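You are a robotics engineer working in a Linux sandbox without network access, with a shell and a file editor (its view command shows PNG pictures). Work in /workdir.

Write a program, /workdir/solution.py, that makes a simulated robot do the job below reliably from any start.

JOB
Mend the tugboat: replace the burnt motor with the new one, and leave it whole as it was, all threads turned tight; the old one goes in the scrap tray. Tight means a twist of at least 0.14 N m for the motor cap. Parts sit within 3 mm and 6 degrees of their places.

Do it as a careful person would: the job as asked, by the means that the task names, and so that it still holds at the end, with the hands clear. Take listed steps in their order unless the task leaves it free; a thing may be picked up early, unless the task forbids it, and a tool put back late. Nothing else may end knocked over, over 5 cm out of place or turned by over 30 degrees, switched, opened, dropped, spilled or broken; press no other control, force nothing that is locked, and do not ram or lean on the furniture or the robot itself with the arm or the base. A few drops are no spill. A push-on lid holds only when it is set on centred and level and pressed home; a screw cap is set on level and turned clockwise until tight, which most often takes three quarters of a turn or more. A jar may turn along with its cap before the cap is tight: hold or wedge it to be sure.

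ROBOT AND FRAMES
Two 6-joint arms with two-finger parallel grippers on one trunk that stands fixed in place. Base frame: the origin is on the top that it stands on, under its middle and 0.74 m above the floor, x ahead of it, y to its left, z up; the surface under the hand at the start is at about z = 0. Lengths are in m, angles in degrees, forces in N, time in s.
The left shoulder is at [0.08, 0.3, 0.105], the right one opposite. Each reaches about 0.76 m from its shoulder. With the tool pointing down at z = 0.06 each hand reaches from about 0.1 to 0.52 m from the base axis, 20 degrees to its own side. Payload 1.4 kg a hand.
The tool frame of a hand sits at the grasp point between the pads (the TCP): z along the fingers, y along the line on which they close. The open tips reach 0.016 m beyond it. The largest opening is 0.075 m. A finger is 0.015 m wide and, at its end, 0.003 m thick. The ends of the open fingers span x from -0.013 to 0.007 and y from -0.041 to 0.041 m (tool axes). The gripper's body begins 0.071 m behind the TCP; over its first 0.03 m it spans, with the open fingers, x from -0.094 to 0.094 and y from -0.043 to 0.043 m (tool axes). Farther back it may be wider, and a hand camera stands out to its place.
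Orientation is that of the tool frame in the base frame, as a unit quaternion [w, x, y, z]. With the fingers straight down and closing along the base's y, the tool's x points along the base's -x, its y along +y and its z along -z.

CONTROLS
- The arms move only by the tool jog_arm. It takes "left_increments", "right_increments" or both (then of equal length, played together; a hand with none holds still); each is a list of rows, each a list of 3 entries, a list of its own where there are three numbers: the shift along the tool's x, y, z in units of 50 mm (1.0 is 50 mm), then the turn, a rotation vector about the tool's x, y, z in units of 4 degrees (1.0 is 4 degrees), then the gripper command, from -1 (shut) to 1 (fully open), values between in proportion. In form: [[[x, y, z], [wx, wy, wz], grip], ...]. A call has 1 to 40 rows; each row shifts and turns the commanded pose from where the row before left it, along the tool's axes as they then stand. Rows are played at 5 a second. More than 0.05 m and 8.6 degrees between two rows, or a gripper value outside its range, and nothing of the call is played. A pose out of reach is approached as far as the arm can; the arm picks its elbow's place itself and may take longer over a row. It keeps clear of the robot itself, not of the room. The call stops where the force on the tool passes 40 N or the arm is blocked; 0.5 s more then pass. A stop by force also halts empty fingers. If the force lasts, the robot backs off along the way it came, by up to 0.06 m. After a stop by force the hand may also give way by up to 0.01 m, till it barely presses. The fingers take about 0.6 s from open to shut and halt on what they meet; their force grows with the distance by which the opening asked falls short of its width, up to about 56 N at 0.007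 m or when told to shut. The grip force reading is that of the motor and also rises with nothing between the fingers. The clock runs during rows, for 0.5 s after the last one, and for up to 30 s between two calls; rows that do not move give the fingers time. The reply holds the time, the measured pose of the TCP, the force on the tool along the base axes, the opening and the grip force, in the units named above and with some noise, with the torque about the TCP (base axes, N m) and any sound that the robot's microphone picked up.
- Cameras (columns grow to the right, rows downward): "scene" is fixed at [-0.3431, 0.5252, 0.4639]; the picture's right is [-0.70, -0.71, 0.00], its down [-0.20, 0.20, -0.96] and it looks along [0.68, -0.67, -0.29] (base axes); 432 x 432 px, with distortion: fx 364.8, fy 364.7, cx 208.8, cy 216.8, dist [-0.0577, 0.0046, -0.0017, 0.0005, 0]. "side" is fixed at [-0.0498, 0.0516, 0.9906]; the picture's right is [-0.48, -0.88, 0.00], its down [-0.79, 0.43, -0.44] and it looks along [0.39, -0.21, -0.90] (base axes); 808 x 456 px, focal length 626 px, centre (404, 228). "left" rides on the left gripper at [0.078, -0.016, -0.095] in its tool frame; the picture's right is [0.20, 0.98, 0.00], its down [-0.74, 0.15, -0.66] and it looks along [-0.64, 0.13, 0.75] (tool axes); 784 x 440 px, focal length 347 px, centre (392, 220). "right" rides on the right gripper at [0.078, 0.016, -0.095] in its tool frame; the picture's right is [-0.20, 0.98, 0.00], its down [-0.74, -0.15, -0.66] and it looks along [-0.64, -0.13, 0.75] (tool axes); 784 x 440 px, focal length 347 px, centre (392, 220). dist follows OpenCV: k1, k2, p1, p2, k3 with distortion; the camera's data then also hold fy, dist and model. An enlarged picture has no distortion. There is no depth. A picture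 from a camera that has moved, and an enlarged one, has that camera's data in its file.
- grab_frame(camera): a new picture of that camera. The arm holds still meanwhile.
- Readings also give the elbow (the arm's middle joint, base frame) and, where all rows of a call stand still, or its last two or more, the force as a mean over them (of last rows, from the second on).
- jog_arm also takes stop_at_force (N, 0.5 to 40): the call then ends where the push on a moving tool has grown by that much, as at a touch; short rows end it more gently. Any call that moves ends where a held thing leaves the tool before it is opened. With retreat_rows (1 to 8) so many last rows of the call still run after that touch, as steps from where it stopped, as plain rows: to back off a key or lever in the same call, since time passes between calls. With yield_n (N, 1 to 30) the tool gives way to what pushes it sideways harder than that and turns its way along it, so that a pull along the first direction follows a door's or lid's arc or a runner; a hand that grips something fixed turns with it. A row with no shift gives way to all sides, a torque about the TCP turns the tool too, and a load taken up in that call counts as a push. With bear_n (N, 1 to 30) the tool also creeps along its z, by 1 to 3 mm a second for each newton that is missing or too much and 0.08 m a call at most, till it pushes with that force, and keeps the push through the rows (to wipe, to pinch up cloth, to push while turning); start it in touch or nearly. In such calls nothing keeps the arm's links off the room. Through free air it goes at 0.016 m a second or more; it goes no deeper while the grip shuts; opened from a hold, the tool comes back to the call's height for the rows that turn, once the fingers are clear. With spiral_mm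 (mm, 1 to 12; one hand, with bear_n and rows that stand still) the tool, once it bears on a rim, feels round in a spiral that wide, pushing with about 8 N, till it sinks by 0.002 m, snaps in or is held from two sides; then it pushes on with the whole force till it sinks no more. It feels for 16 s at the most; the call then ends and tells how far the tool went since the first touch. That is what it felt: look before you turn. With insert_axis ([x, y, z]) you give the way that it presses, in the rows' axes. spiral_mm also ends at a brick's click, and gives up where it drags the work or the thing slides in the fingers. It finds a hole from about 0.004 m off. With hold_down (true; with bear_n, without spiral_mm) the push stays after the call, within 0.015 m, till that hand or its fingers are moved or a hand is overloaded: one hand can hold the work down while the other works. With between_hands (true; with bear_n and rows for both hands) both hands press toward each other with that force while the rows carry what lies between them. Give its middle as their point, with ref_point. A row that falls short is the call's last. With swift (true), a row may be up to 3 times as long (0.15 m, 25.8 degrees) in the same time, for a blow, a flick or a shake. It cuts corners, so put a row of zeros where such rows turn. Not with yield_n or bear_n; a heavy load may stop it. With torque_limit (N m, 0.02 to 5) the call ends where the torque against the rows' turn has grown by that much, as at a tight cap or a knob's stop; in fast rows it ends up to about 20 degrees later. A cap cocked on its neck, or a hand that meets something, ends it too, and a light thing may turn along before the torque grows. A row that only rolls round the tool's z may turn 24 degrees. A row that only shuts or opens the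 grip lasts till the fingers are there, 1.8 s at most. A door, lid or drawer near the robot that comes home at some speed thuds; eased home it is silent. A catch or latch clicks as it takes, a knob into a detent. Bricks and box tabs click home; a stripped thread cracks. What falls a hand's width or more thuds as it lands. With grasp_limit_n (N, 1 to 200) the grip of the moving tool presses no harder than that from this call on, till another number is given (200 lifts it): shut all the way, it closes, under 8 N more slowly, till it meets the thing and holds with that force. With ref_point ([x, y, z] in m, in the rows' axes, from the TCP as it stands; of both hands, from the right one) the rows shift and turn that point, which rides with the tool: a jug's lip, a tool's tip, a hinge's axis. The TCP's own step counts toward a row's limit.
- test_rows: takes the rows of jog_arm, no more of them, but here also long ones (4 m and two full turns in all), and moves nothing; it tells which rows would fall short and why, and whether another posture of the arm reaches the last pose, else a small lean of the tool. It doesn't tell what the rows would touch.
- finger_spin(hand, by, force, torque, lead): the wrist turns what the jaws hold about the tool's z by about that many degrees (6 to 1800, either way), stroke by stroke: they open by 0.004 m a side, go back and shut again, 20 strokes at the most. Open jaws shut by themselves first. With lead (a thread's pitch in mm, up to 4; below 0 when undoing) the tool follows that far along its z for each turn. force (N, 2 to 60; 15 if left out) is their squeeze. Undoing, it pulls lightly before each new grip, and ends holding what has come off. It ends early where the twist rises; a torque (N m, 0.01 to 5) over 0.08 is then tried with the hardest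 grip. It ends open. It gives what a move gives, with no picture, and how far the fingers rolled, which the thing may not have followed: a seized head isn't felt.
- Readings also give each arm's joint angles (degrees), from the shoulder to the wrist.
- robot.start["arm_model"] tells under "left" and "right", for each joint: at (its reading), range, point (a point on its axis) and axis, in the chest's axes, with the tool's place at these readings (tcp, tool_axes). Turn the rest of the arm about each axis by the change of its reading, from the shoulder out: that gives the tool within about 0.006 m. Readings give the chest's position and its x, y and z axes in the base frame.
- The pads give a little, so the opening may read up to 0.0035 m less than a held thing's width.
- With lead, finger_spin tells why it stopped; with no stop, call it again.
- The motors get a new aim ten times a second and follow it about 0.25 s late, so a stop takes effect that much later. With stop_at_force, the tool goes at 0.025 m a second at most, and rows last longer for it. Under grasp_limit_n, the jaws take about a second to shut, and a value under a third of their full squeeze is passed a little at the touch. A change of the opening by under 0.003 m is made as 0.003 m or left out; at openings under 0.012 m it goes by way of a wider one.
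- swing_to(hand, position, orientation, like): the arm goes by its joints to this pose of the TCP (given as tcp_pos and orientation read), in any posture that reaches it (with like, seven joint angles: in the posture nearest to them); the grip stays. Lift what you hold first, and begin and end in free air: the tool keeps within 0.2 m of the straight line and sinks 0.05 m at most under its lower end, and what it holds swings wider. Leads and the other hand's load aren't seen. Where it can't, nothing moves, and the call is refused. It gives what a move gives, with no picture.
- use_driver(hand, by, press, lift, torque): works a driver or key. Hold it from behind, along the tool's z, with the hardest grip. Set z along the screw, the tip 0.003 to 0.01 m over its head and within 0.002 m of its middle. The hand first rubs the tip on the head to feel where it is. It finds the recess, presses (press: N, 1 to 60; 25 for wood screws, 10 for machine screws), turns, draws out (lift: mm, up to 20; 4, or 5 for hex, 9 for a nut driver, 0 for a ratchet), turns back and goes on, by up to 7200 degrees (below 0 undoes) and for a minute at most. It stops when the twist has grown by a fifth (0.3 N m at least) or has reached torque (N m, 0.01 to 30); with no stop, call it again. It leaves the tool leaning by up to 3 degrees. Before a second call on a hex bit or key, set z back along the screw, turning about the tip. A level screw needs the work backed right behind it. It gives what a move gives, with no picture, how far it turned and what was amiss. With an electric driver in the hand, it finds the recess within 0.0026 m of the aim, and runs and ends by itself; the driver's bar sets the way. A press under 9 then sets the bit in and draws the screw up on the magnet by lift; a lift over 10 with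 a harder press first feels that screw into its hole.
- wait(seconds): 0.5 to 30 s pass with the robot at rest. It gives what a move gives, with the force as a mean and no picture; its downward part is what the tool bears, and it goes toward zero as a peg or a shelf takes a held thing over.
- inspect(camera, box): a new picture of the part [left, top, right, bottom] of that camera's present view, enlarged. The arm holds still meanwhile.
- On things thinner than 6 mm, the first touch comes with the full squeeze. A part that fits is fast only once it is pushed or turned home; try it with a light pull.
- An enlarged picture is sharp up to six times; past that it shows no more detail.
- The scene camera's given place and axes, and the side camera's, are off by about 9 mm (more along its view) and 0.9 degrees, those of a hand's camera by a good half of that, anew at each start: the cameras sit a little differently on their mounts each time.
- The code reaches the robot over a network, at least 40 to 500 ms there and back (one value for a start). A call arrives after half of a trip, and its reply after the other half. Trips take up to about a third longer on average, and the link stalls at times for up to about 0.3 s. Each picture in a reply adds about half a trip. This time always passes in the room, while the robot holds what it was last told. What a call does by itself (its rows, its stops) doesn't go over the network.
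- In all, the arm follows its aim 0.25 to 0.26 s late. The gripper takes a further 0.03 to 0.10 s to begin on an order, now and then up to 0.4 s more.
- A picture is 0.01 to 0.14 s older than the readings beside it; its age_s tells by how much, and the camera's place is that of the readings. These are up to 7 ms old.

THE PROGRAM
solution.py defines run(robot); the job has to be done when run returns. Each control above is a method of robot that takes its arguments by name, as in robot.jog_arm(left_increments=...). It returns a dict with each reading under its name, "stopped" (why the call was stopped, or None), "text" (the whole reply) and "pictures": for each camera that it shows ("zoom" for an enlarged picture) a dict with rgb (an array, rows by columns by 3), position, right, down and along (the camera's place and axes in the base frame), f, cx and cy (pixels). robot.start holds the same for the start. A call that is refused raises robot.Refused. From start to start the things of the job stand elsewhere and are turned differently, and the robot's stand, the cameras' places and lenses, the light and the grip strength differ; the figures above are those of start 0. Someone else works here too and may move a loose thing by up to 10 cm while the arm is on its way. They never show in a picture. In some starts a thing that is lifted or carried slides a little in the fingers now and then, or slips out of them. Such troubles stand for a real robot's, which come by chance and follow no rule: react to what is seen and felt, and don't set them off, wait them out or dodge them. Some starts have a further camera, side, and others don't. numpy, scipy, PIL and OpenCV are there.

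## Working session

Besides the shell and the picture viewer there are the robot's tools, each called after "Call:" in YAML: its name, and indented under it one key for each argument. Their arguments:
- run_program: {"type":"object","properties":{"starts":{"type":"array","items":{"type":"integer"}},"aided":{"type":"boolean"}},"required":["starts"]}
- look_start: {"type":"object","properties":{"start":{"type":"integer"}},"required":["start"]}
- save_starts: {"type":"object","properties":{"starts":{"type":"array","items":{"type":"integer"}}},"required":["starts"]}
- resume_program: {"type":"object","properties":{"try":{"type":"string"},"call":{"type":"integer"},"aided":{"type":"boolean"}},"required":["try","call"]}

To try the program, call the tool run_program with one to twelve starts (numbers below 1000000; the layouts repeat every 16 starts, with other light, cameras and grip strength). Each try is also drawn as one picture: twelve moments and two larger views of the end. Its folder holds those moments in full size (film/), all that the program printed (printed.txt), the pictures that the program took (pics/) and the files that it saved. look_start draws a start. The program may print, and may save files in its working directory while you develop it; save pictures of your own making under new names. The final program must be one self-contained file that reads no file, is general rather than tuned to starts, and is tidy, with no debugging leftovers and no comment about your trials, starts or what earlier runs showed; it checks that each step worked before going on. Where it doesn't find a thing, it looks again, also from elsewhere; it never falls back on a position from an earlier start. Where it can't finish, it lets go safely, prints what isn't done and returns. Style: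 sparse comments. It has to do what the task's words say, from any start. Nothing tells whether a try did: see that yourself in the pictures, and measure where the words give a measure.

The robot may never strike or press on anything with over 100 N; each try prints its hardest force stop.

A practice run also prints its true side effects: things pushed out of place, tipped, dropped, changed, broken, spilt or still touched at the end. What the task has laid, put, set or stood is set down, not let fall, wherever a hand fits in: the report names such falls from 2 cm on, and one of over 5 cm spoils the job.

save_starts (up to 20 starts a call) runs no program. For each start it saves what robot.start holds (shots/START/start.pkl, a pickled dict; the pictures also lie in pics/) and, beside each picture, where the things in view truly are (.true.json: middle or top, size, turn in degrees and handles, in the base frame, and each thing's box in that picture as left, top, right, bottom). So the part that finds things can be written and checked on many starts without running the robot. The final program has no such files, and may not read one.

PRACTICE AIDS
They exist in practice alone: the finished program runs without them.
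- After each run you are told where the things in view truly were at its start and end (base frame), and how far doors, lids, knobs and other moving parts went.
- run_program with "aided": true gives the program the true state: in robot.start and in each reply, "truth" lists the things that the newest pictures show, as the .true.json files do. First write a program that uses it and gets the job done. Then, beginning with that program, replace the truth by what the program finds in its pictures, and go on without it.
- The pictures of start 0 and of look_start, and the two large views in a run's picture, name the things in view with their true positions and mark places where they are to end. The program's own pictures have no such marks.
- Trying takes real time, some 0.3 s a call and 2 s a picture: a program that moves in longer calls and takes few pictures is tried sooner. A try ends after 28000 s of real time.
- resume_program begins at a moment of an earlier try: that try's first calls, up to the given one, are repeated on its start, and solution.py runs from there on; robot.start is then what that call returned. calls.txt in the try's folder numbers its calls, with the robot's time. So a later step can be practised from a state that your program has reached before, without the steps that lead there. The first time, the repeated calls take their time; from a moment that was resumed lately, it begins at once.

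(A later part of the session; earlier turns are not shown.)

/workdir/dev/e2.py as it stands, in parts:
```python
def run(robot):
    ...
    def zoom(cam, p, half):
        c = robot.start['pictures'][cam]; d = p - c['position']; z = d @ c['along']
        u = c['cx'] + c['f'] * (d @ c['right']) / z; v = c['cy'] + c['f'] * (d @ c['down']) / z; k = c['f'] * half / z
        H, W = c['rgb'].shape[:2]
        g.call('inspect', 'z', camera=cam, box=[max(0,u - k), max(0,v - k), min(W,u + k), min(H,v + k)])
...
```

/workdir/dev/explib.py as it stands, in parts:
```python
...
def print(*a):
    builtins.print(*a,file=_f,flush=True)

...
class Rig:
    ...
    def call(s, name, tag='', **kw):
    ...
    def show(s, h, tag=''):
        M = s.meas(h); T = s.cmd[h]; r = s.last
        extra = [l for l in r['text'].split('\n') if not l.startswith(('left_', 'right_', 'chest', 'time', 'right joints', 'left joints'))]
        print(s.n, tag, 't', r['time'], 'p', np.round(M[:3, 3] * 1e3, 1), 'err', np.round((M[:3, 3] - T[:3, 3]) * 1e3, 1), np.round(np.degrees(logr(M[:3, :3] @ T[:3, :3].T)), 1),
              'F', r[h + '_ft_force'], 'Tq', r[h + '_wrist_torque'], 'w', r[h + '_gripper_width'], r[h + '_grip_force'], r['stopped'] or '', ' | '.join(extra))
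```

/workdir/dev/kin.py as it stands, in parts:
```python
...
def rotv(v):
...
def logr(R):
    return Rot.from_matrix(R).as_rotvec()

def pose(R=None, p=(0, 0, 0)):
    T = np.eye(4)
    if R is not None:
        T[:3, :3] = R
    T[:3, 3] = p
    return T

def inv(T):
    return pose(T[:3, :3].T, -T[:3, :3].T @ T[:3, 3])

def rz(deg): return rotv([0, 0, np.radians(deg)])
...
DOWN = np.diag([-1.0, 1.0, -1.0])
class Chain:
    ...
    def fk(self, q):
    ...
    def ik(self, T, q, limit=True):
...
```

```bash
cd /workdir; d=$(ls -d runs/* | tail -1); cat $d/out.txt; python3 - <<E
from PIL import Image
import numpy as np,glob
fs=sorted(glob.glob('$d/pics/*zoom.png'))
M=Image.new('RGB',(540*3,540*2))
for k,f in enumerate(fs):
    a=np.array(Image.open(f).convert('RGB').resize((540,540),Image.LANCZOS))/255.
    a=np.clip((a/0.7)**0.6,0,1)
    M.paste(Image.fromarray((a*255).astype('uint8')),(540*(k//2),540*(k%2)))
M.save('/tmp/a.png')
E
```

```text
[0.1103 0.7609 0.3213]
1 up t 1.1 p [358.  294.6 119.6] err [-2.  -5.4 -0.4] [-0.8  1.8  0.6] F [8.2, -1.1, 2.7] Tq [-0.09, 0.1, 0.09] w 0.075 0.1  
116.0468573124799
2 yaw t 3.1 p [358.6 250.7 106.8] err [-1.4  0.7 -3.2] [-0.6  1.9 -0.5] F [9.3, 0.5, 3.1] Tq [-0.06, 0.15, -0.07] w 0.075 0.0  
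4 yaw t 5.2 p [358.5 250.5 106.8] err [-1.5  0.5 -3.2] [-0.6  2.  -0.5] F [7.5, 1.2, 2.0] Tq [-0.05, 0.18, -0.09] w 0.023 0.1  
6 yaw t 9.3 p [357.6 250.4 106.5] err [-2.4  0.4 -3.5] [-0.   2.2  1.4] F [8.6, -0.9, 2.1] Tq [0.01, 0.16, 0.06] w 0.0748 0.0  
8 yaw t 11.4 p [357.7 250.4 106.4] err [-2.3  0.4 -3.6] [-0.   2.2  1.1] F [7.4, -2.2, 2.6] Tq [-0.01, 0.16, 0.07] w 0.023 0.1  
10 yaw t 14.8 p [352.  248.  110.8] err [-8.  -2.   0.8] [-0.4  0.6 -1.2] F [-8.6, 1.8, -2.2] Tq [-0.09, 0.02, -0.08] w 0.075 0.1  
12 yaw t 16.9 p [354.1 247.9 111. ] err [-5.9 -2.1  1. ] [-0.4  0.5 -1.1] F [-8.9, 0.0, -3.4] Tq [-0.07, 0.02, -0.06] w 0.0223 0.0  
```

View /tmp/a.png

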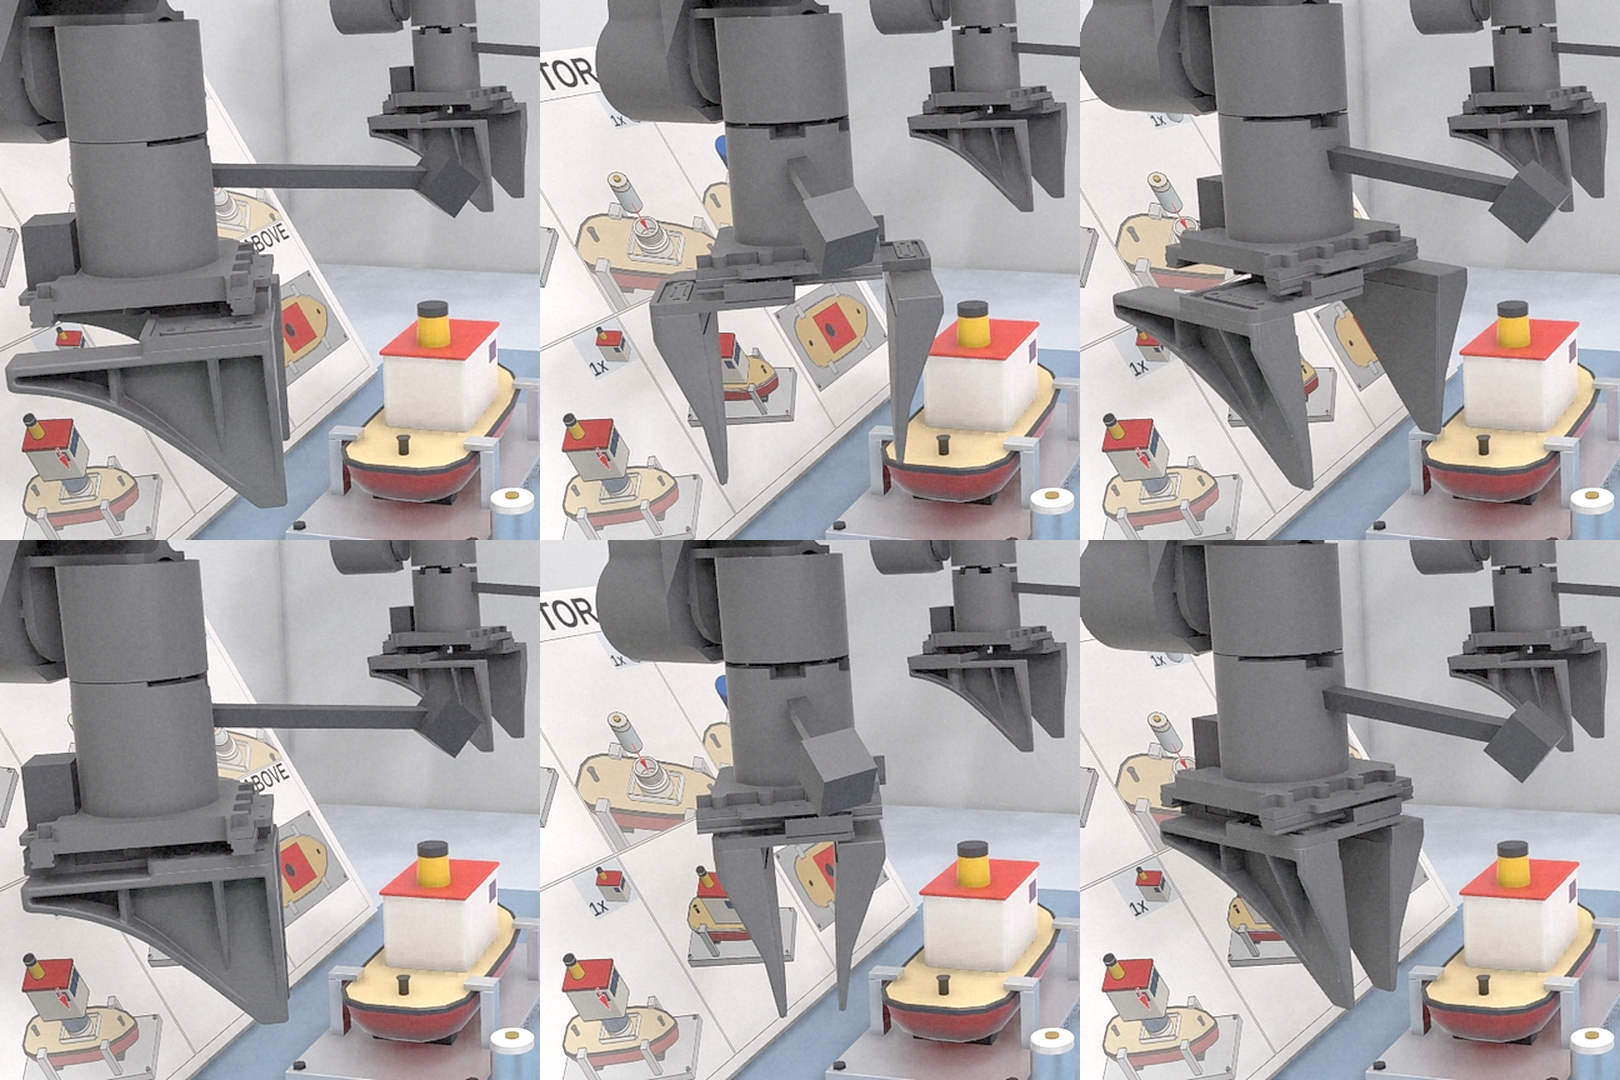

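```bash
cd /workdir/dev; cat > vis.py <<'E'
import cv2
from scipy.spatial import ConvexHull

def apply(T, P):
    return np.asarray(P) @ T[:3, :3].T + T[:3, 3]

class View:
    """A picture, with the camera's pose as the readings give it."""
    def __init__(self, pic):
        R = np.array([pic['right'], pic['down'], pic['along']], float).T
        self.T = pose(Rot.from_matrix(R).as_matrix(), pic['position'])
        self.f, self.c = pic['f'], np.array([pic['cx'], pic['cy']]) - 0.5
        self.img = np.asarray(pic['rgb'], np.float32) / 255
        self.h, self.w = self.img.shape[:2]
        self.soft = cv2.GaussianBlur(self.img, (0, 0), 0.7)
        self.solids = []

    def pixels(self, P):
        return P[..., :2] / np.maximum(P[..., 2:], 1e-4) * self.f + self.c

    def rays(self, uv):
        uv = np.asarray(uv, float)
        return np.concatenate([(uv - self.c) / self.f, np.ones(uv.shape[:-1] + (1,))], -1)

    def inside(self, uv, margin=2):
        return (uv.min(-1) >= margin) & (uv[..., 0] < self.w - margin) & (uv[..., 1] < self.h - margin)

    def sample(self, uv, img=None):
        uv = uv.astype(np.float32)
        return cv2.remap(self.soft if img is None else img, uv[..., 0], uv[..., 1], cv2.INTER_LINEAR, borderMode=cv2.BORDER_REPLICATE)

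class Solid:
    """A convex body of one colour; its corners are given in mm."""
    def __init__(self, corners, colour, edges=True, name=''):
        self.v = np.asarray(corners, float) / 1000
        eq = ConvexHull(self.v).equations
        self.planes = eq[np.unique(eq.round(5), axis=0, return_index=True)[1]]
        self.colour, self.edges, self.name = colour, edges, name

    def depth(self, T, rays):
        """Depth at which each ray from the origin enters the body placed at T."""
        n = self.planes[:, :3] @ T[:3, :3].T
        d = self.planes[:, 3] - n @ T[:3, 3]
        den = rays @ n.T
        t = -d / np.where(np.abs(den) < 1e-12, 1e-12, den)
        enter = np.where(den < 0, t, -np.inf).max(1)
        leave = np.where(den >= 0, t, np.inf).min(1)
        return np.where((enter < leave) & (enter > 0), enter, np.inf)

def prism(outline, z0, z1):
    return [(x, y, z) for z in (z0, z1) for x, y in outline]

def box(x0, x1, y0, y1, z0, z1):
    return prism([(x0, y0), (x1, y0), (x1, y1), (x0, y1)], z0, z1)

def ring(r, z, x=0, y=0, n=24):
    a = np.arange(n) * 2 * np.pi / n
    return [(x + r * c, y + r * s, z) for c, s in zip(np.cos(a), np.sin(a))]

def drum(r, z0, z1, x=0, y=0, n=24):
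    return ring(r, z0, x, y, n) + ring(r, z1, x, y, n)

def first_hit(scene, rays):
    D = np.array([s.depth(T, rays) for s, T in scene] + [np.full(len(rays), 1e3)])
    return D.argmin(0), D.min(0)

class Outline:
    """Points on the visible silhouettes of a model, each with the colour step expected there."""
    def __init__(self, view, model, T, others=(), spacing=5.0, ground=None):
        scene = [(s, T) for s in model] + list(others) + view.solids
        pts, normals, owner, spans = [], [], [], []
        for k, s in enumerate(model):
            P = apply(T, s.v)
            if not s.edges or P[:, 2].min() < 0.01:
                continue
            uv = view.pixels(P)
            a = cv2.convexHull(uv.astype(np.float32), returnPoints=False).ravel()
            b = np.roll(a, -1)
            step = uv[b] - uv[a]
            size = np.hypot(*step.T) + 1e-9
            ends = np.cumsum(size)
            n = int(min(400, max(8, ends[-1] / spacing)))
            at = (np.arange(n) + 0.5) * ends[-1] / n
            i = np.searchsorted(ends, at)
            f = 1 - (ends[i] - at) / size[i]
            f = f * P[a[i], 2] / (f * P[a[i], 2] + (1 - f) * P[b[i], 2])
            pts.append(s.v[a[i]] + f[:, None] * (s.v[b[i]] - s.v[a[i]]))
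            normals.append(np.c_[step[i, 1], -step[i, 0]] / size[i, None])
            owner.append(np.full(n, k))
            spans.append(np.c_[a[i], b[i], f])
        if not pts:
            self.p = np.zeros((0, 3))
            return
        p, normal, owner, spans = map(np.concatenate, (pts, normals, owner, spans))
        P = apply(T, p)
        uv = view.pixels(P)
        ok = view.inside(uv, 3)
        p, normal, owner, spans, P, uv = (x[ok] for x in (p, normal, owner, spans, P, uv))
        offsets = np.array([-0.4, -1.6, 0.4, 1.6])
        hit, depth = first_hit(scene, view.rays(uv + offsets[:, None, None] * normal).reshape(-1, 3))
        hit, depth = hit.reshape(4, -1), depth.reshape(4, -1)
        palette = np.array([s.colour for s, _ in scene] + [ground or MAT], float)
        near, far = palette[hit[:2]], palette[hit[2:]]
        step = near[0] - far[0]
        ok = ((hit[0] == owner) & (depth[2] > P[:, 2] - 0.0015) & (hit[2:] < len(scene) - len(view.solids)).all(0) | (hit[0] == owner) & (hit[2:] == len(scene)).all(0))
        ok &= (np.abs(near[0] - near[1]).sum(1) < 0.05) & (np.abs(far[0] - far[1]).sum(1) < 0.05)
        ok &= np.linalg.norm(step, axis=1) > 0.12
        self.p, self.normal, self.step, self.owner, self.spans = (x[ok] for x in (p, normal, step, owner, spans))

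    def responses(self, view, T, reach):
        """How well the picture shows the expected step at each offset along the normals."""
        uv = view.pixels(apply(T, self.p))
        k = np.arange(-reach - 2, reach + 2.01, 0.5)
        prof = view.sample(uv[:, None] + k[None, :, None] * self.normal[:, None])
        return k[2:-2], step_score(prof[:, :-4], prof[:, 4:], self.step[:, None]), uv

def step_score(inner, outer, step):
    """The share of an expected colour step that two colours show, whatever the exposure."""
    d = (inner - outer) @ OPPONENT
    e = step @ OPPONENT
    size = np.linalg.norm(e, axis=-1)
    along = (d * e).sum(-1) / size
    across = np.sqrt(np.maximum((d * d).sum(-1) - along ** 2, 0))
    return (along - 0.5 * across) / size

OPPONENT = np.array([[0.33, 1.0, 0.5], [0.33, -1.0, 0.5], [0.33, 0.0, -1.0]], np.float32)
TAN, DARK, STEEL, RED = (0.78, 0.66, 0.44), (0.2, 0.2, 0.2), (0.7, 0.7, 0.72), (0.72, 0.17, 0.16)
WHITE, YELLOW, MAT, BLUE = (0.8, 0.78, 0.74), (0.75, 0.52, 0.06), (0.35, 0.45, 0.55), (0.1, 0.25, 0.65)

def match(view, edge, T, reach):
    k, score, uv = edge.responses(view, T, reach)
    peak = (score[:, 1:-1] >= score[:, :-2]) & (score[:, 1:-1] > score[:, 2:])
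    worth = np.where(peak, score[:, 1:-1], 0) * np.exp(-0.5 * (k[1:-1] / (reach + 0.5)) ** 2)
    j = worth.argmax(1) + 1
    i = np.arange(len(j))
    a, b, c = score[i, j - 1], score[i, j], score[i, j + 1]
    shift = k[j] + 0.25 * (a - c) / np.minimum(a - 2 * b + c, -1e-9)
    level = max(np.percentile(b, 70), 0.12)
    weight = np.where((worth.max(1) > 0) & (b > 0.25 * level), np.minimum(b / level, 1), 0)
    return uv + np.clip(shift, -reach - 2, reach + 2)[:, None] * edge.normal, weight

def twist(T0, x):
    """T0 turned by x[3:] about its own origin and shifted by x[:3], along its own axes."""
    return T0 @ pose(rotv(x[3:]), x[:3])

def untwist(T0, T):
    D = inv(T0) @ T
    return np.r_[D[:3, 3], logr(D[:3, :3])]

def edge_terms(view, edge, T, goal):
    P = apply(T, edge.p)
    res = ((goal - view.pixels(P)) * edge.normal).sum(1)
    g = np.c_[edge.normal, -(edge.normal * P[:, :2]).sum(1) / P[:, 2]] * (view.f / P[:, 2:])
    g = g @ T[:3, :3]
    return res, np.c_[g, np.cross(edge.p, g)]

class Fit:
    """The pose of a model in a camera's frame that lays its outline on the picture's edges."""
    def __init__(self, view, model, T0, spread, others=lambda T: (), reaches=(10, 6, 3, 2), start=None, spacing=5.0, ground=None):
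        prior = np.diag(np.asarray(spread, float) ** -2) if np.ndim(spread) == 1 else np.linalg.inv(spread)
        T = T0 if start is None else start
        self.T, self.share, self.count, self.rms, self.info = T, 0.0, 0, 9.0, prior
        for reach in reaches:
            edge = Outline(view, model, T, others(T), spacing, ground)
            if len(edge.p) < 8:
                self.share = 0.0
                return
            for _ in range(2):
                goal, weight = match(view, edge, T, reach)
                for _ in range(3):
                    res, J = edge_terms(view, edge, T, goal)
                    w = weight / (1 + (res / (0.4 * reach)) ** 2) ** 2 / max(1.0, 0.3 * reach) ** 2
                    H = J.T @ (J * w[:, None])
                    T = twist(T, np.linalg.solve(H + prior, J.T @ (w * res) - prior @ untwist(T0, T)))
        good = (weight > 0) & (np.abs(res) < 1.0)
        self.T, self.info, self.edge, self.goal, self.good = T, H, edge, goal, good
        self.share, self.count = good.mean(), int(good.sum())
        self.rms = np.sqrt(np.mean(res[good] ** 2)) if good.any() else 9.0

def slide(view, model, T, others=(), reach=40, ground=None):
    """Turns the line of sight so that the model's outline falls on the best matching edges."""
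    edge = Outline(view, model, T, others, 7.0, ground)
    if len(edge.p) < 8:
        return T
    uv = view.pixels(apply(T, edge.p))
    small = cv2.GaussianBlur(view.img, (0, 0), 1.5)
    k = np.arange(-reach, reach + 1, 2.0)
    grid = np.stack(np.meshgrid(k, k), -1).reshape(-1, 2)
    at = uv[:, None] + grid
    n = 2.0 * edge.normal[:, None]
    score = np.clip(step_score(view.sample(at - n, small), view.sample(at + n, small), edge.step[:, None]), 0, 0.3).mean(0)
    mid = uv.mean(0)
    a, b = view.rays(mid), view.rays(mid + grid[score.argmax()])
    return pose(rotv(np.cross(a, b) / np.linalg.norm(a) / np.linalg.norm(b))) @ T
E
cat > model.py <<'E'
PAR = dict(px=112., py=55.5, pz=8., bx=107., by=50., bz=11., br=4., deck=44., rail=45.5,
  x0=-90.6, y0=15.5, x1=-85.3, y1=28., x2=-71.5, y2=35.7, x3=-30., y3=37.5, x4=20., y4=37.6, x5=54., y5=32.3, x6=78., y6=21.6, x7=94.5, y7=6.8, x8=98.3, rw=2.6,
  c0=-56., c1=50., cw=6., cy0=32., cy1=50., cz=52., cz0=47., cp=42., bo0=-72.4, bo1=76.3, boz=54., bor=4.2,
  rx=37., ry=27., rz0=91., rz1=94., wx=35., wy=25., fx=-15., fr0=10.5, fr1=9.5, fz=111., fr2=9.7, top=116., pcx=0., hy=0.)
def grow(poly, d):
    P = np.array(poly, float)
    e = np.roll(P, -1, 0) - P
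    n = np.c_[e[:, 1], -e[:, 0]] / np.hypot(*e.T)[:, None]
    m = np.roll(n, 1, 0)
    return P + d * (n + m) / (1 + (n * m).sum(1))[:, None]
def make_boat(p):
    half = [(p[f'x{i}'], p[f'y{i}']) for i in range(8)]
    deck = [(x, -y) for x, y in half] + [(p['x8'], 0)] + half[::-1]
    out = grow(deck, p['rw'])
    c = p['pcx']
    S = [Solid(box(c - p['px'], c + p['px'], -p['py'], p['py'], 0, p['pz']), STEEL, name='plate'),
         Solid(prism(deck, p['deck'] - 1, p['deck']), TAN, name='deck'),
         Solid(prism(out, p['deck'] - 4, p['deck'] - 0.1), DARK, name='rail'),
         Solid(prism(out * 0.97, 39, 40) + prism(out * [0.8, 0.5], 14, 15), RED, False)]
    for sx in (-1, 1):
        for sy in (-1, 1):
            S.append(Solid(drum(p['br'], p['pz'], p['bz'], c + sx * p['bx'], sy * p['by'], 12), DARK, name='bolt'))
    for x in (p['c0'], p['c1']):
        for sy in (-1, 1):
            S.append(Solid(box(x - p['cw'], x + p['cw'], sy * p['cy0'], sy * p['cy1'], p['cz0'], p['cz']), STEEL, name='clamp'))
            S.append(Solid(box(x - p['cw'], x + p['cw'], sy * p['cp'], sy * p['cy1'], p['pz'], p['cz0']), STEEL, False))
    for x in (p['bo0'], p['bo1']):
        S.append(Solid(drum(p['bor'], p['boz'] - 2, p['boz'], x, 0, 12), DARK, name='bollard'))
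        S.append(Solid(drum(3, p['deck'], p['boz'] - 2, x, 0, 8), DARK, False))
    return S
def make_cabin(p):
    return [Solid(box(-p['rx'], p['rx'], -p['ry'], p['ry'], p['rz0'], p['rz1']), RED, name='roof'),
            Solid(box(-p['wx'], p['wx'], -p['wy'], p['wy'], p['deck'], p['rz0']), WHITE, name='wall'),
            Solid(ring(p['fr0'], p['rz1'], p['fx']) + ring(p['fr1'], p['fz'], p['fx']), YELLOW, name='funnel'),
            Solid(drum(p['fr2'], p['fz'], p['top'], p['fx']), DARK, name='ftop')]
def hand_solids(width):
    S = []
    for sy in (-1, 1):
        y = sy * width * 500
        S.append(Solid([(x, y + sy * t, z) for x, z, ts in [(8, 17, (-1, 4)), (-5, 17, (-1, 4)), (8, -45, (-1, 21)), (-60, -25, (-1, 8)), (-100, -37, (-1, 12)), (-100, -60, (-1, 21)), (8, -60, (-1, 21))] for t in ts], DARK, name='finger'))
    S.append(Solid(box(-100, 10, -62, 62, -75, -50), DARK, False))
    return S
E
cat > dbg.py <<'E'
import json,pickle,glob,os
exec(open('/workdir/dev/kin.py').read()); exec(open('/workdir/dev/vis.py').read()); exec(open('/workdir/dev/model.py').read())
from PIL import Image
def quat_R(q): return Rot.from_quat([q[1], q[2], q[3], q[0]]).as_matrix()
def load_run(d):
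    log=pickle.load(open(d+'/log.pkl','rb'))
    files=sorted(f for f in glob.glob(d+'/pics/*.png') if not os.path.basename(f).startswith('000'))
    out=[];last=None
    k=0
    for l in log:
        if 'left_tcp_pos' in l['r']: last=l['r']
        for c,p in l['r']['pictures'].items():
            p=dict(p); p['rgb']=np.array(Image.open(files[k]).convert('RGB')); p['file']=files[k]; k+=1
            out.append((l,last,p))
    return log,out
def tcp(r,h): return pose(quat_R(r[h+'_orientation']),r[h+'_tcp_pos'])
def draw(view,fits,scale=1,gain=True):
    a=view.img/np.percentile(view.img,99)
    o=(np.clip(a,0,1)**0.8*255).astype('uint8')
    o=cv2.resize(o,None,fx=scale,fy=scale,interpolation=cv2.INTER_CUBIC)
    for f in fits:
        if not hasattr(f,'edge'): continue
        uv=view.pixels(apply(f.T,f.edge.p))
        for p,g in zip(uv,f.good):
            cv2.circle(o,tuple(((p+0.5)*scale*16-8).astype(int)),16,(0,255,0) if g else (255,0,255),-1,cv2.LINE_AA,4)
    return o
def wire(o,view,scene,scale=1,col=(0,255,255)):
    for s,T in scene:
        P=apply(T,s.v)
        if P[:,2].min()<0.001: continue
        hull=cv2.convexHull(((view.pixels(P)+0.5)*scale).astype('f4'))
        cv2.polylines(o,[(hull*16).astype('i4')],True,col,1,cv2.LINE_AA,4)
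def sheet(ims,cols,out='/tmp/a.png'):
    h=max(i.shape[0] for i in ims);w=max(i.shape[1] for i in ims)
    M=np.zeros((h*((len(ims)+cols-1)//cols),w*cols,3),'uint8')
    for k,i in enumerate(ims): M[h*(k//cols):h*(k//cols)+i.shape[0],w*(k%cols):w*(k%cols)+i.shape[1]]=i
    Image.fromarray(M).save(out)
np.set_printoptions(precision=2,suppress=True,linewidth=160)
E
cat > t4.py <<'E'
exec(open('dbg.py').read())
import time
log,pics=load_run('../runs/005_start1')
B=pose(rz(-90),[0.297,-0.11,0])
model=make_boat(PAR)+make_cabin(PAR)
ims=[]
for l,r,p in pics[:8]:
    v=View(p); 
    Tt=inv(v.T)@tcp(r,'right')
    v.solids=[(s,Tt) for s in hand_solids(r['right_gripper_width'])]
    T0=inv(v.T)@B
    t=time.time()
    T1=slide(v,model,T0)
    t1=time.time()
    f=Fit(v,model,T0,[0.03]*3+[0.1]*3,start=T1,reaches=(14,10,6,3,2))
    C=B@inv(f.T)
    print(l['tag'],round(f.share,2),f.count,round(f.rms,2),(C[:3,3]-v.T[:3,3])*1000,np.degrees(logr(C[:3,:3]@v.T[:3,:3].T)),round(t1-t,2),round(time.time()-t1,2))
    o=draw(v,[f]); wire(o,v,v.solids); ims.append(o)
sheet(ims[:6],2)
E
python3 t4.py
```

```text
a 0.63 271 0.43 [ 2.4  14.16  5.97] [-3.47 -0.18  0.81] 0.15 0.12
b 0.61 243 0.49 [4.65 7.85 3.09] [-1.66  0.07  0.73] 0.09 0.15
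b2 0.61 253 0.42 [-0.71  8.51  1.74] [-1.61  0.35  0.74] 0.09 0.1
c 0.68 335 0.41 [9.2  4.19 2.95] [-1.7   0.41  1.11] 0.09 0.11
d 0.66 332 0.44 [10.04 -0.84  1.67] [-2.18  1.21  1.03] 0.09 0.16
d2 0.41 89 0.42 [9.54 2.93 8.61] [-3.99  2.82 -0.15] 0.05 0.15
d3 0.46 152 0.43 [12.34  0.8   6.58] [-2.94  2.28  0.32] 0.07 0.13
e 0.71 308 0.36 [-0.22 -7.87 -2.45] [-1.4   0.41  1.25] 0.09 0.14
```

View /tmp/a.png

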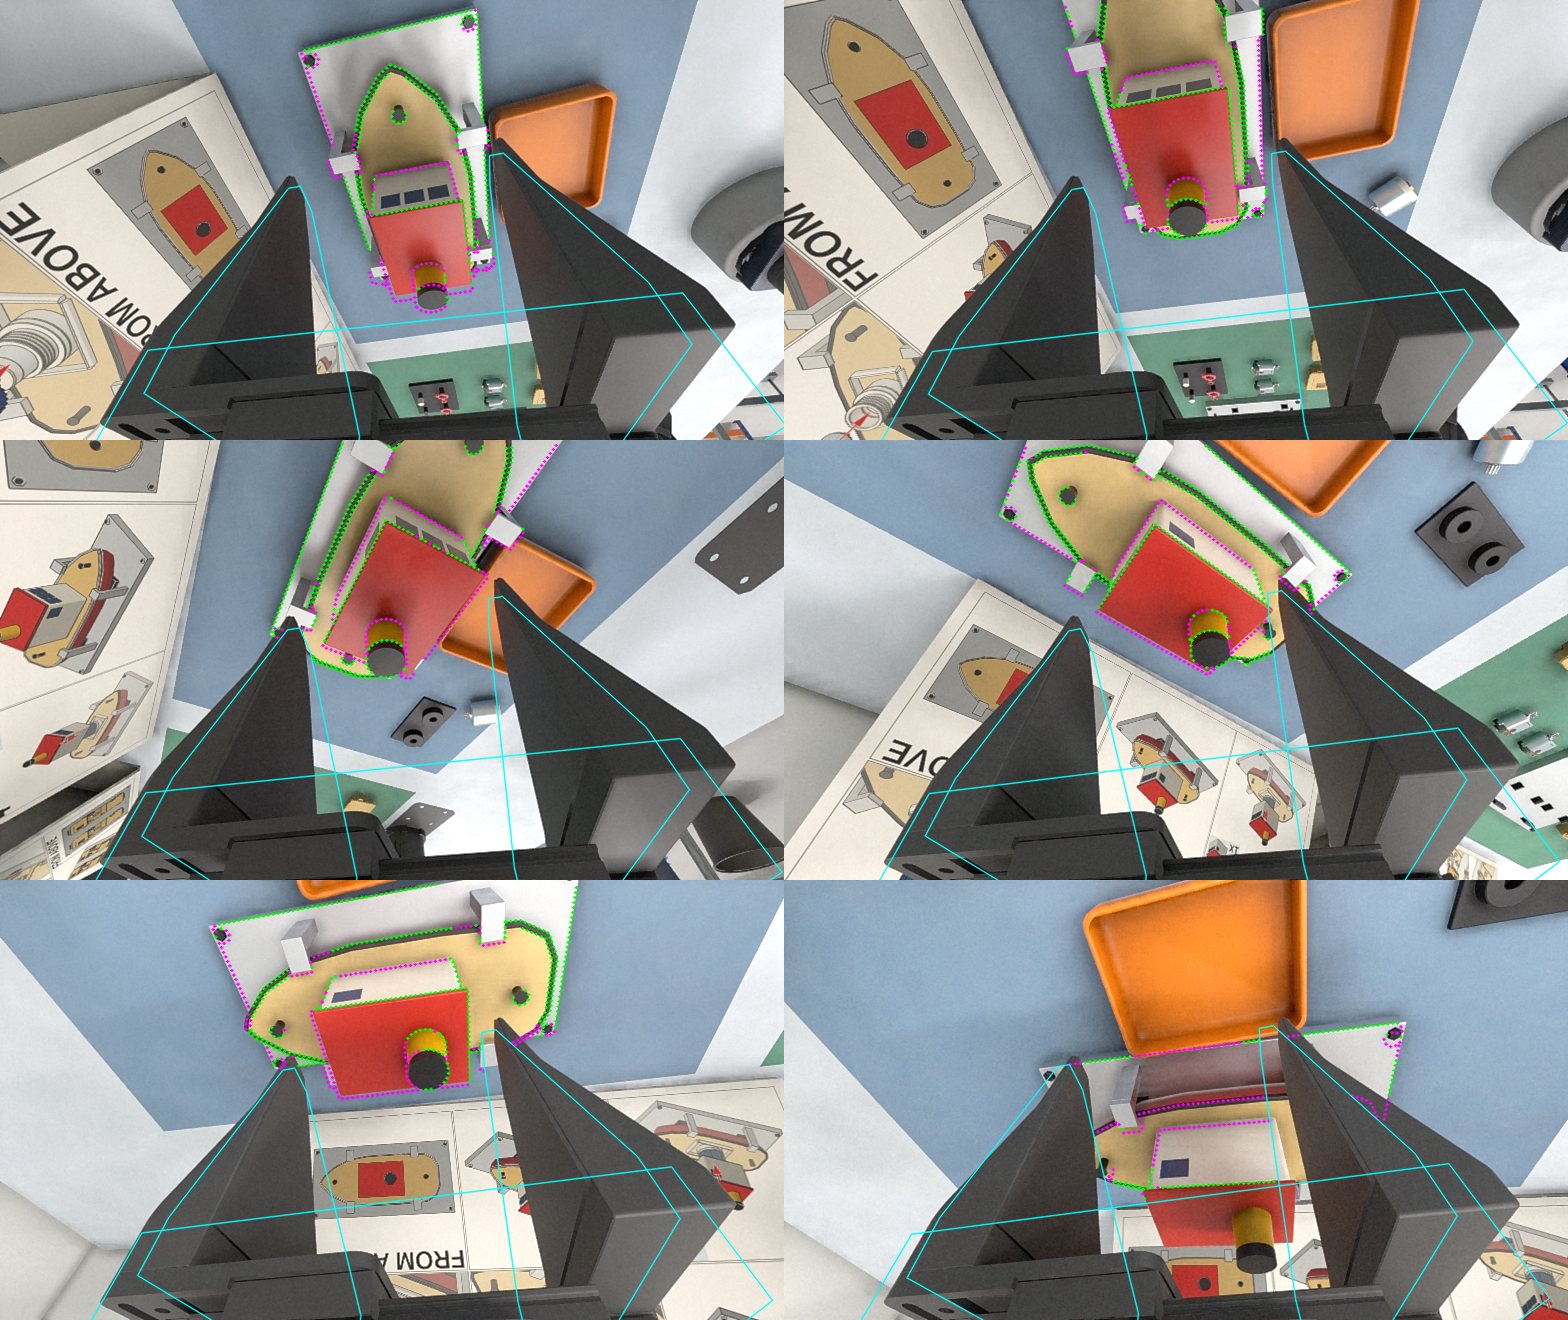

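```bash
cd /workdir/dev; cat > ba.py <<'E'
def bundle(items, par, free, reaches=(6,4,3,2,2), sig=3.0, verbose=True, spacing=4.0):
    """items: dicts with view, make(par)->model, T, optional others(T), group (shared pose key)."""
    par=dict(par); p0=np.array([par[k] for k in free]); n=len(free)
    for reach in reaches:
        H=np.eye(n)/sig**2; g=(p0-np.array([par[k] for k in free]))/sig**2
        cache={}; back=[]; allres=[]
        for it in items:
            mk=it['make']
            if mk not in cache:
                m=mk(par); dv=[]
                for k in free:
                    q=dict(par); q[k]+=0.05
                    dv.append([(b.v-a.v)/0.05 for a,b in zip(m,mk(q))])
                cache[mk]=(m,dv)
            m,dv=cache[mk]; v=it['view']; T=it['T']
            e=Outline(v,m,T,it.get('others',lambda T:())(T),spacing)
            rch=reach*it.get('zoom',1)
            goal,wt=match(v,e,T,rch)
            res,J=edge_terms(v,e,T,goal)
            a,b,f=e.spans[:,0].astype(int),e.spans[:,1].astype(int),e.spans[:,2]
            Jp=np.zeros((len(res),n))
            for k in np.unique(e.owner):
                i=e.owner==k
                for j in range(n):
                    d=dv[j][k]
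                    if np.abs(d).max()>0: Jp[i,j]=((d[a[i]]*(1-f[i,None])+d[b[i]]*f[i,None])*J[i,:3]).sum(1)
            w=wt/(1+(res/(0.5*rch))**2)**2
            Hxx=J.T@(J*w[:,None])+np.diag(np.asarray(it.get('spread',[0.02]*3+[0.1]*3))**-2.);Hxp=J.T@(Jp*w[:,None]);gx=J.T@(w*res)
            K=np.linalg.inv(Hxx)
            H+=Jp.T@(Jp*w[:,None])-Hxp.T@K@Hxp; g+=Jp.T@(w*res)-Hxp.T@K@gx
            back.append((K,gx,Hxp)); allres.append(np.where(wt>0,res,9))
        d=np.linalg.solve(H,g)
        for k,x in zip(free,d): par[k]+=x
        for it,(K,gx,Hxp) in zip(items,back): it['T']=twist(it['T'],K@(gx-Hxp@d))
        r=np.concatenate(allres)
        if verbose: print('reach',reach,'share',round((np.abs(r)<1).mean(),3),'med',round(np.median(np.abs(r)),3))
    sd=np.sqrt(np.diag(np.linalg.inv(H)))
    print(', '.join(f'{k}={par[k]:.2f}'+(f'(±{s:.1f})' if s>0.3 else '') for k,s in zip(free,sd)))
    return par
E
cat > t5.py <<'E'
exec(open('dbg.py').read()); exec(open('ba.py').read())
log,pics=load_run('../runs/005_start1')
B=pose(rz(-90),[0.297,-0.11,0])
mk=lambda p:make_boat(p)+make_cabin(p)
model=mk(PAR)
items=[]
for l,r,p in pics[:8]:
    v=View(p); 
    Tt=inv(v.T)@tcp(r,'right'); print(inv(Tt)[:3,3]*1000,inv(Tt)[:3,:3].T.ravel().round(4).tolist())
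    v.solids=[(s,Tt) for s in hand_solids(r['right_gripper_width'])]
    T0=inv(v.T)@B
    f=Fit(v,model,T0,[0.03]*3+[0.1]*3,start=slide(v,model,T0),reaches=(14,10,6,3,2))
    items.append(dict(view=v,make=mk,T=f.T))
free=[k for k in PAR if k not in('deck','top','rx','rail','hy')]
par=bundle(items,PAR,free,reaches=(6,6,5,4,3,3,2,2,2))
json.dump(par,open('par.json','w'))
for it in items:
    C=B@inv(it['T']);v=it['view']
    print((C[:3,3]-v.T[:3,3])*1000,np.degrees(logr(C[:3,:3]@v.T[:3,:3].T)))
E
python3 t5.py
```

```text
[ 78.79  14.04 -94.54] [-0.1894, 0.9819, 0.001, -0.7418, -0.1424, -0.6553, -0.6433, -0.1248, 0.7554]
[ 78.34  16.61 -94.67] [-0.2101, 0.9777, 0.0043, -0.7388, -0.1559, -0.6557, -0.6404, -0.1409, 0.755]
[ 79.6   13.74 -94.03] [-0.1808, 0.9835, 0.0, -0.743, -0.1366, -0.6552, -0.6444, -0.1185, 0.7555]
[ 78.27  18.16 -94.65] [-0.2174, 0.9761, 0.0015, -0.7369, -0.1631, -0.656, -0.6401, -0.1437, 0.7547]
[ 77.76  18.85 -94.65] [-0.2183, 0.9759, 0.0014, -0.7367, -0.1639, -0.656, -0.64, -0.1442, 0.7547]
[ 76.75  19.32 -93.38] [-0.2101, 0.9776, -0.0126, -0.7293, -0.1653, -0.6639, -0.6511, -0.1303, 0.7477]
[ 80.2   14.73 -96.03] [-0.2031, 0.979, 0.0173, -0.7472, -0.1435, -0.649, -0.6329, -0.1447, 0.7606]
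[ 78.5  18.8 -94.4] [-0.2166, 0.9763, 0.0017, -0.7356, -0.1621, -0.6577, -0.6419, -0.1437, 0.7532]
reach 6 share 0.618 med 0.572
reach 6 share 0.804 med 0.319
reach 5 share 0.807 med 0.31
reach 4 share 0.806 med 0.305
reach 3 share 0.807 med 0.298
reach 3 share 0.814 med 0.293
reach 2 share 0.817 med 0.291
reach 2 share 0.817 med 0.27
reach 2 share 0.813 med 0.266
px=111.49, py=55.47, pz=11.47, bx=107.00(±3.0), by=50.00(±3.0), bz=11.00(±3.0), br=4.00(±3.0), x0=-91.14, y0=15.96(±0.5), x1=-85.67(±0.4), y1=27.87(±0.3), x2=-72.28(±0.4), y2=35.52, x3=-29.94(±2.2), y3=37.43, x4=20.19(±1.1), y4=37.40, x5=51.89(±0.7), y5=33.45, x6=77.48(±0.5), y6=21.68, x7=95.31(±0.5), y7=5.78(±0.4), x8=98.54, rw=2.76, c0=-56.48, c1=50.23, cw=6.09, cy0=31.79, cy1=50.27, cz=48.55(±0.3), cz0=48.41(±0.5), cp=42.00(±3.0), bo0=-72.43, bo1=76.40, boz=54.15(±0.4), bor=4.07, ry=27.04, rz0=89.92, rz1=91.47, wx=34.99, wy=26.21, fx=-15.06, fr0=10.01, fr1=9.47(±0.3), fz=110.11(±0.3), fr2=9.32, pcx=-0.40
[3.75 7.89 3.91] [-1.74  0.33  0.58]
[4.06 6.49 2.8 ] [-1.32 -0.15  0.75]
[-0.1   7.25  1.33] [-1.28  0.52  0.71]
[7.79 2.99 2.52] [-1.45 -0.    1.24]
[ 7.78 -2.87  1.28] [-1.63  0.6   1.16]
[6.08 1.96 5.98] [-3.57  1.74  0.08]
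[13.01 -3.35  4.74] [-1.86  2.24  0.8 ]
[-0.34 -6.97 -2.42] [-1.55  0.38  1.19]
```

```bash
cd /workdir/dev; cat > t6.py <<'E'
exec(open('dbg.py').read())
s=pickle.load(open('../shots/1/start.pkl','rb'))
c=Chain(s['arm_model']['right'],np.array(s['chest position']))
for d in ['../runs/004_start1','../runs/005_start1']:
  log=pickle.load(open(d+'/log.pkl','rb'))
  prev=c.at
  for l in log:
    r=l['r']
    if 'right_tcp_pos' not in r: continue
    q=np.array(r['right_joint angles'])[c.keep]
    M=tcp(r,'right');F=c.fk(q)[0]
    qm=c.ik(M,q); qc=c.ik(l['cmd']['right'],q)
    print(l['tag'].ljust(6),(F[:3,3]-M[:3,3])*1e3,'move',(qm-prev).round(1),'cmd-meas',(qc-qm))
    prev=qm
print([ (l['tag'],list(l['r'])) for l in log][2])
E
python3 t6.py
```

```text
zero   [-0.53  0.05 -0.18] move [-0.   0.1 -0.1  0.  -0.   0. ] cmd-meas [-0.04 -0.05  0.07 -0.02  0.   -0.04]
zero   [-0.53  0.05 -0.18] move [0. 0. 0. 0. 0. 0.] cmd-meas [-0.04 -0.05  0.07 -0.02  0.   -0.04]
up     [-0.11 -0.19  0.16] move [  1.  -17.5  16.3   0.4   0.1   0.4] cmd-meas [ 0.45 -0.94  1.19  0.23  0.91  0.56]
zero   [ 0.14 -0.08 -0.03] move [ 0.1 -0.2  0.5 -0.1 -0.  -0. ] cmd-meas [ 0.36 -0.72  0.71  0.37  0.91  0.58]
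look1  [ 0.06 -0.24  0.08] move [ 29.5  -5.3   5.9   0.2  -0.  -58.4] cmd-meas [ 0.29 -1.33  1.15 -0.27  0.95 -1.65]
look2  [-0.18  0.22  0.04] move [ 13.2   9.9 -11.5  -0.1  -0.1  10.8] cmd-meas [ 0.42  1.11 -1.47  1.48  1.05  0.9 ]
x+1    [0.02 0.06 0.46] move [ 0.1  0.1 -0.2  0.2  0.2  0.2] cmd-meas [ 0.23  1.19 -1.49  1.32  0.82  0.55]
x+1    [ 0.18 -0.24  0.36] move [-0.   0.2 -0.3  0.2  0.  -0. ] cmd-meas [ 0.15  1.13 -1.43  1.21  0.82  0.47]
x+1    [ 0.16 -0.26  0.7 ] move [ 0.   0.1 -0.1  0.   0.   0. ] cmd-meas [ 0.03  1.2  -1.52  1.23  0.82  0.35]
x+1    [-0.35 -0.01  0.13] move [-0.1  0.4 -0.5  0.1 -0.  -0.1] cmd-meas [ 0.01  1.   -1.23  1.13  0.82  0.32]
x+1    [-0.08  0.15  0.42] move [ 0.  0. -0.  0.  0.  0.] cmd-meas [-0.13  1.14 -1.39  1.15  0.82  0.18]
x-1    [-0.18  0.05  0.42] move [-0.  -0.1  0.1 -0.1 -0.   0. ] cmd-meas [-0.01  1.05 -1.27  1.23  0.82  0.3 ]
x-1    [ 0.02 -0.25  0.22] move [ 0.1  0.  -0.1  0.   0.   0.1] cmd-meas [ 0.05  0.87 -0.99  1.14  0.82  0.37]
x-1    [-0.32 -0.33  0.12] move [ 0.1  0.1 -0.1  0.   0.  -0. ] cmd-meas [ 0.1   0.63 -0.67  1.05  0.82  0.5 ]
x-1    [-0.32 -0.33  0.12] move [0. 0. 0. 0. 0. 0.] cmd-meas [ 0.22  0.47 -0.46  1.01  0.82  0.62]
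x-1    [-0.13 -0.17  0.51] move [ 0.  0. -0.  0.  0.  0.] cmd-meas [ 0.33  0.29 -0.24  0.97  0.82  0.73]
look3  [0.17 0.12 0.46] move [-5.1 -0.5  1.7 -0.   0.2 38. ] cmd-meas [-0.54 -1.8   1.22  0.41  0.64  1.75]
look4  [-0.17  0.01  0.28] move [-1.9 -1.2  1.4 -0.1  0.  43.1] cmd-meas [-0.51 -1.57  1.05  0.26  0.62  1.78]
look5  [-0.4   0.34 -0.01] move [-1.8 -4.7  5.1 -0.   0.  58.3] cmd-meas [-0.09 -1.41  1.11 -0.35  0.58  2.02]
shut   [-0.13 -0.26  0.25] move [-0.  -0.1  0.3 -0.  -0.1  1.7] cmd-meas [-0.07 -1.28  0.82 -0.34  0.64  0.35]
up     [-0.47  0.06  0.21] move [  1.  -17.5  16.3   0.3   0.1   0.5] cmd-meas [ 0.41 -0.93  1.09  0.32  0.91  0.53]
a      [ 0.   -0.53  0.26] move [ 29.4  -5.5   6.3   0.2  -0.3 -58.6] cmd-meas [ 0.42 -1.33  1.13 -0.31  1.18 -1.52]
b      [-0.26 -0.17 -0.27] move [11.   6.8 -7.5  0.1  0.   8.1] cmd-meas [ 0.22  1.14 -1.62  0.64  1.16  1.19]
b2     [-0.17 -0.03 -0.29] move [  0.6  -1.8   2.3  -0.1   0.4 -36.2] cmd-meas [ 0.12 -1.12  0.77  0.06  0.75 -2.09]
c      [-0.12 -0.34  0.1 ] move [-3.2  2.9 -3.8 -0.   0.1 77.4] cmd-meas [-0.61  0.59 -0.77  0.83  0.65  1.67]
d      [-0.39  0.24 -0.05] move [-2.1 -0.1  0.1 -0.   0.  42.9] cmd-meas [-0.37 -0.32  0.37  0.67  0.61  1.91]
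d2     [-0.19 -0.27 -0.04] move [  8.4 -10.4  23.4  -9.5  -0.2   9.8] cmd-meas [ 0.33 -1.33  0.68 -2.11  0.82  1.26]
d3     [-0.27 -0.46 -0.15] move [ 0.1 -0.4 -9.5  6.8  0.   0.7] cmd-meas [ 0.19 -1.07 -1.04  2.44  0.81  0.54]
e      [-0.32 -0.13 -0.41] move [-10.    5.3  -7.2   1.5   0.2  48. ] cmd-meas [-0.3   0.73 -1.17  1.17  0.6   1.96]
shut   [0.01 0.16 0.05] move [ 0.   0.1 -0.1  0.1  0.1  1.4] cmd-meas [-0.32  0.64 -1.06  1.05  0.54  0.6 ]
shut   [-0.5  -0.05  0.07] move [ 0.   0.  -0.1  0.2  0.   0. ] cmd-meas [-0.33  0.6  -0.92  0.84  0.5   0.59]
shut   [ 0.12 -0.    0.25] move [-0.  -0.  -0.  -0.1 -0.   0.2] cmd-meas [-0.3   0.63 -0.92  0.92  0.54  0.36]
shut   [-0.19 -0.23  0.22] move [-0. -0. -0.  0. -0. -0.] cmd-meas [-0.26  0.64 -0.9   0.89  0.54  0.4 ]
('a', ['stopped', 'text', 'taken', 'pictures'])
```

```bash
cd /workdir/dev; cat > t7.py <<'E'
exec(open('dbg.py').read())
for st,h,ds in [(1,'right',['../runs/004_start1','../runs/005_start1']),(9,'left',['../runs/006_start9'])]:
  s=pickle.load(open(f'../shots/{st}/start.pkl','rb'))
  c=Chain(s['arm_model'][h],np.array(s['chest position']))
  A=[];Bq=[]
  for d in ds:
    log=pickle.load(open(d+'/log.pkl','rb'))
    for l in log:
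        r=l['r']
        if 'right_tcp_pos' not in r: continue
        q=np.array(r[h+'_joint angles'])[c.keep]
        M=tcp(r,h);qm=c.ik(M,q); qc=c.ik(l['cmd'][h],q)
        F,pts,axs=c.fk(qm)
        J=np.vstack([np.cross(axs, F[:3, 3] - pts).T, axs.T])
        A.append(-J.T@np.r_[r[h+'_ft_force'],r[h+'_wrist_torque']]);Bq.append(np.radians(qc-qm))
  A=np.array(A);Bq=np.array(Bq)
  for j in range(6):
    k,b=np.polyfit(Bq[:,j],A[:,j],1); print(h,j,'kp',round(k,1),'b',round(b,2),'rms deg',round(np.degrees(np.std(A[:,j]-k*Bq[:,j]-b)/k),2))
E
python3 t7.py
```

```text
right 0 kp 54.2 b 0.06 rms deg 0.28
right 1 kp -34.3 b -0.25 rms deg -0.53
right 2 kp 120.8 b 0.07 rms deg 0.23
right 3 kp -70.0 b 0.53 rms deg -0.86
right 4 kp -5.8 b 0.12 rms deg -1.66
right 5 kp -2.8 b 0.04 rms deg -4.03
left 0 kp 36.3 b 0.06 rms deg 0.46
left 1 kp -27.7 b -0.22 rms deg -0.39
left 2 kp 133.3 b 0.1 rms deg 0.24
left 3 kp -172.9 b -2.7 rms deg -0.2
left 4 kp -18.4 b 0.23 rms deg -0.66
left 5 kp -4.1 b 0.02 rms deg -1.65
```

```bash
cd /workdir/dev; cat > arm.py <<'E'
def quat_R(q):
    return Rot.from_quat([q[1], q[2], q[3], q[0]]).as_matrix()

class Arm:
    def __init__(self, rig, side):
        self.rig, self.side = rig, side
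        start = rig.last
        self.chain = Chain(start['arm_model'][side], np.array(start['chest position'])) if 'arm_model' in start else Chain(MODEL[side], np.array(start['chest position']))
        self.read()
        self.cmd = self.q.copy()
        self.grip = 1.0
        self.lag = np.array([[0.3, 1.0, 1.0, 1.2, 0.9, 0.5]] * 2) * [[-1], [1]]

    def read(self):
        r, s = self.rig.last, self.side
        self.T = pose(quat_R(r[s + '_orientation']), r[s + '_tcp_pos'])
        q = np.array(r[s + '_joint angles'])[self.chain.keep]
        self.q = self.chain.ik(self.T, q)
        self.width, self.force = r[s + '_gripper_width'], np.array(r[s + '_ft_force'])

    def play(self, path, tag='', hold=0, **opts):
        A = self.chain.fk(self.cmd)[0]
        rows = []
        for q in path:
            B = self.chain.fk(q)[0]
            D = inv(A) @ B
            rows.append([(D[:3, 3] / 0.05).tolist(), (np.degrees(logr(D[:3, :3])) / 4).tolist(), self.grip])
            A = B
        rows += [[[0, 0, 0], [0, 0, 0], self.grip]] * hold
        if len(path): self.cmd = np.array(path[-1])
        self.rig.cmd[self.side] = A
        r = self.rig.call('jog_arm', tag, **{self.side + '_increments': rows}, **opts)
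        self.read()
        return r

    def line(self, T, step=0.03, turn=7):
        A = self.T
        w = logr(A[:3, :3].T @ T[:3, :3]); d = T[:3, 3] - A[:3, 3]
        n = int(max(1, np.ceil(np.linalg.norm(d) / step), np.ceil(np.degrees(np.linalg.norm(w)) / turn)))
        path = [self.q]
        for i in range(1, n + 1):
            path.append(self.chain.ik(pose(A[:3, :3] @ rotv(w * i / n), A[:3, 3] + d * i / n), path[-1]))
        return np.array(path)

    def lead(self, path):
        out, mid = [], self.lag.mean(0)
        at, off = path[0].copy(), np.clip(self.cmd - path[0], *self.lag)
        for q in path[1:]:
            moving = np.abs(q - at) > SLACK
            off = np.where(moving, np.where(q > at, self.lag[1], self.lag[0]), off)
            at = np.where(moving, q, at)
            out.append(at + off)
        return out, at, off

    def move(self, T, tag='', step=0.03, turn=7, hold=2, **opts):
        path = self.line(T, step, turn)
        q0 = self.q
        rows, at, off = self.lead(path)
        r = self.play(rows, tag, hold, **opts)
        if not r['stopped'] and not opts:
            for j in np.flatnonzero(at != q0):
                k = int(off[j] == self.lag[1, j])
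                self.lag[k, j] += 0.8 * (at[j] - self.q[j])
        print(self.rig.n, tag, 'goal-q', (path[-1] - self.q).round(2), 'err', ((self.T[:3, 3] - T[:3, 3]) * 1e3).round(1), np.degrees(logr(self.T[:3, :3] @ T[:3, :3].T)).round(1), 'lag', (self.cmd - self.q).round(2))
        return r

    def settle(self, T, tag='', tol=0.0005, tries=5, **kw):
        for _ in range(tries):
            self.move(T, tag, **kw)
            if np.linalg.norm(self.T[:3, 3] - T[:3, 3]) < tol and np.linalg.norm(logr(self.T[:3, :3] @ T[:3, :3].T)) < 0.008:
                break
SLACK = np.array([0.04, 0.05, 0.05, 0.08, 0.08, 0.2])
E
cat > e3.py <<'E'
def run(robot):
    g = Rig(robot); a = Arm(g, 'right')
    a.move(pose(DOWN, [0.32, -0.29, 0.15]), 'up')
    T = pose(rz(90) @ DOWN, [0.297, -0.13, 0.15])
    a.move(T, 'A'); a.settle(T, 'A', tol=0.0002)
    a.play([], hold=10); g.show('right', 'creep')
    for d in ([0.002, 0, 0], [0, -0.001, 0], [-0.003, 0.002, 0], [0, 0, -0.01]):
        T = pose(None, d) @ T
        a.settle(T, str(d), tol=0.0002)
    T = pose(rz(20) @ DOWN, [0.25, -0.22, 0.12])
    a.move(T, 'B'); a.settle(T, 'B')
    T = pose(rz(20) @ DOWN, [0.25, -0.22, 0.04])
    a.move(T, 'C'); a.settle(T, 'C')
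    a.grip = -0.9
    a.play([], hold=4)
    r = a.move(pose(rz(20) @ DOWN, [0.25, -0.22, -0.005]), 'touch', step=0.004, stop_at_force=5); g.show('right')
    a.play([], hold=3); g.show('right')
    print(robot.test_rows(right_increments=[[[0,0,-30],[0,0,0],1]])['text'])
    for k in range(6):
        g.call('jog_arm', right_increments=[[[0,0,-0.06],[0,0,0],-0.9]]+[[[0,0,0],[0,0,0],-0.9]]*2); g.show('right','up3')
E
cat kin.py explib.py arm.py e3.py > ../solution.py
```

```text
(no output)
```

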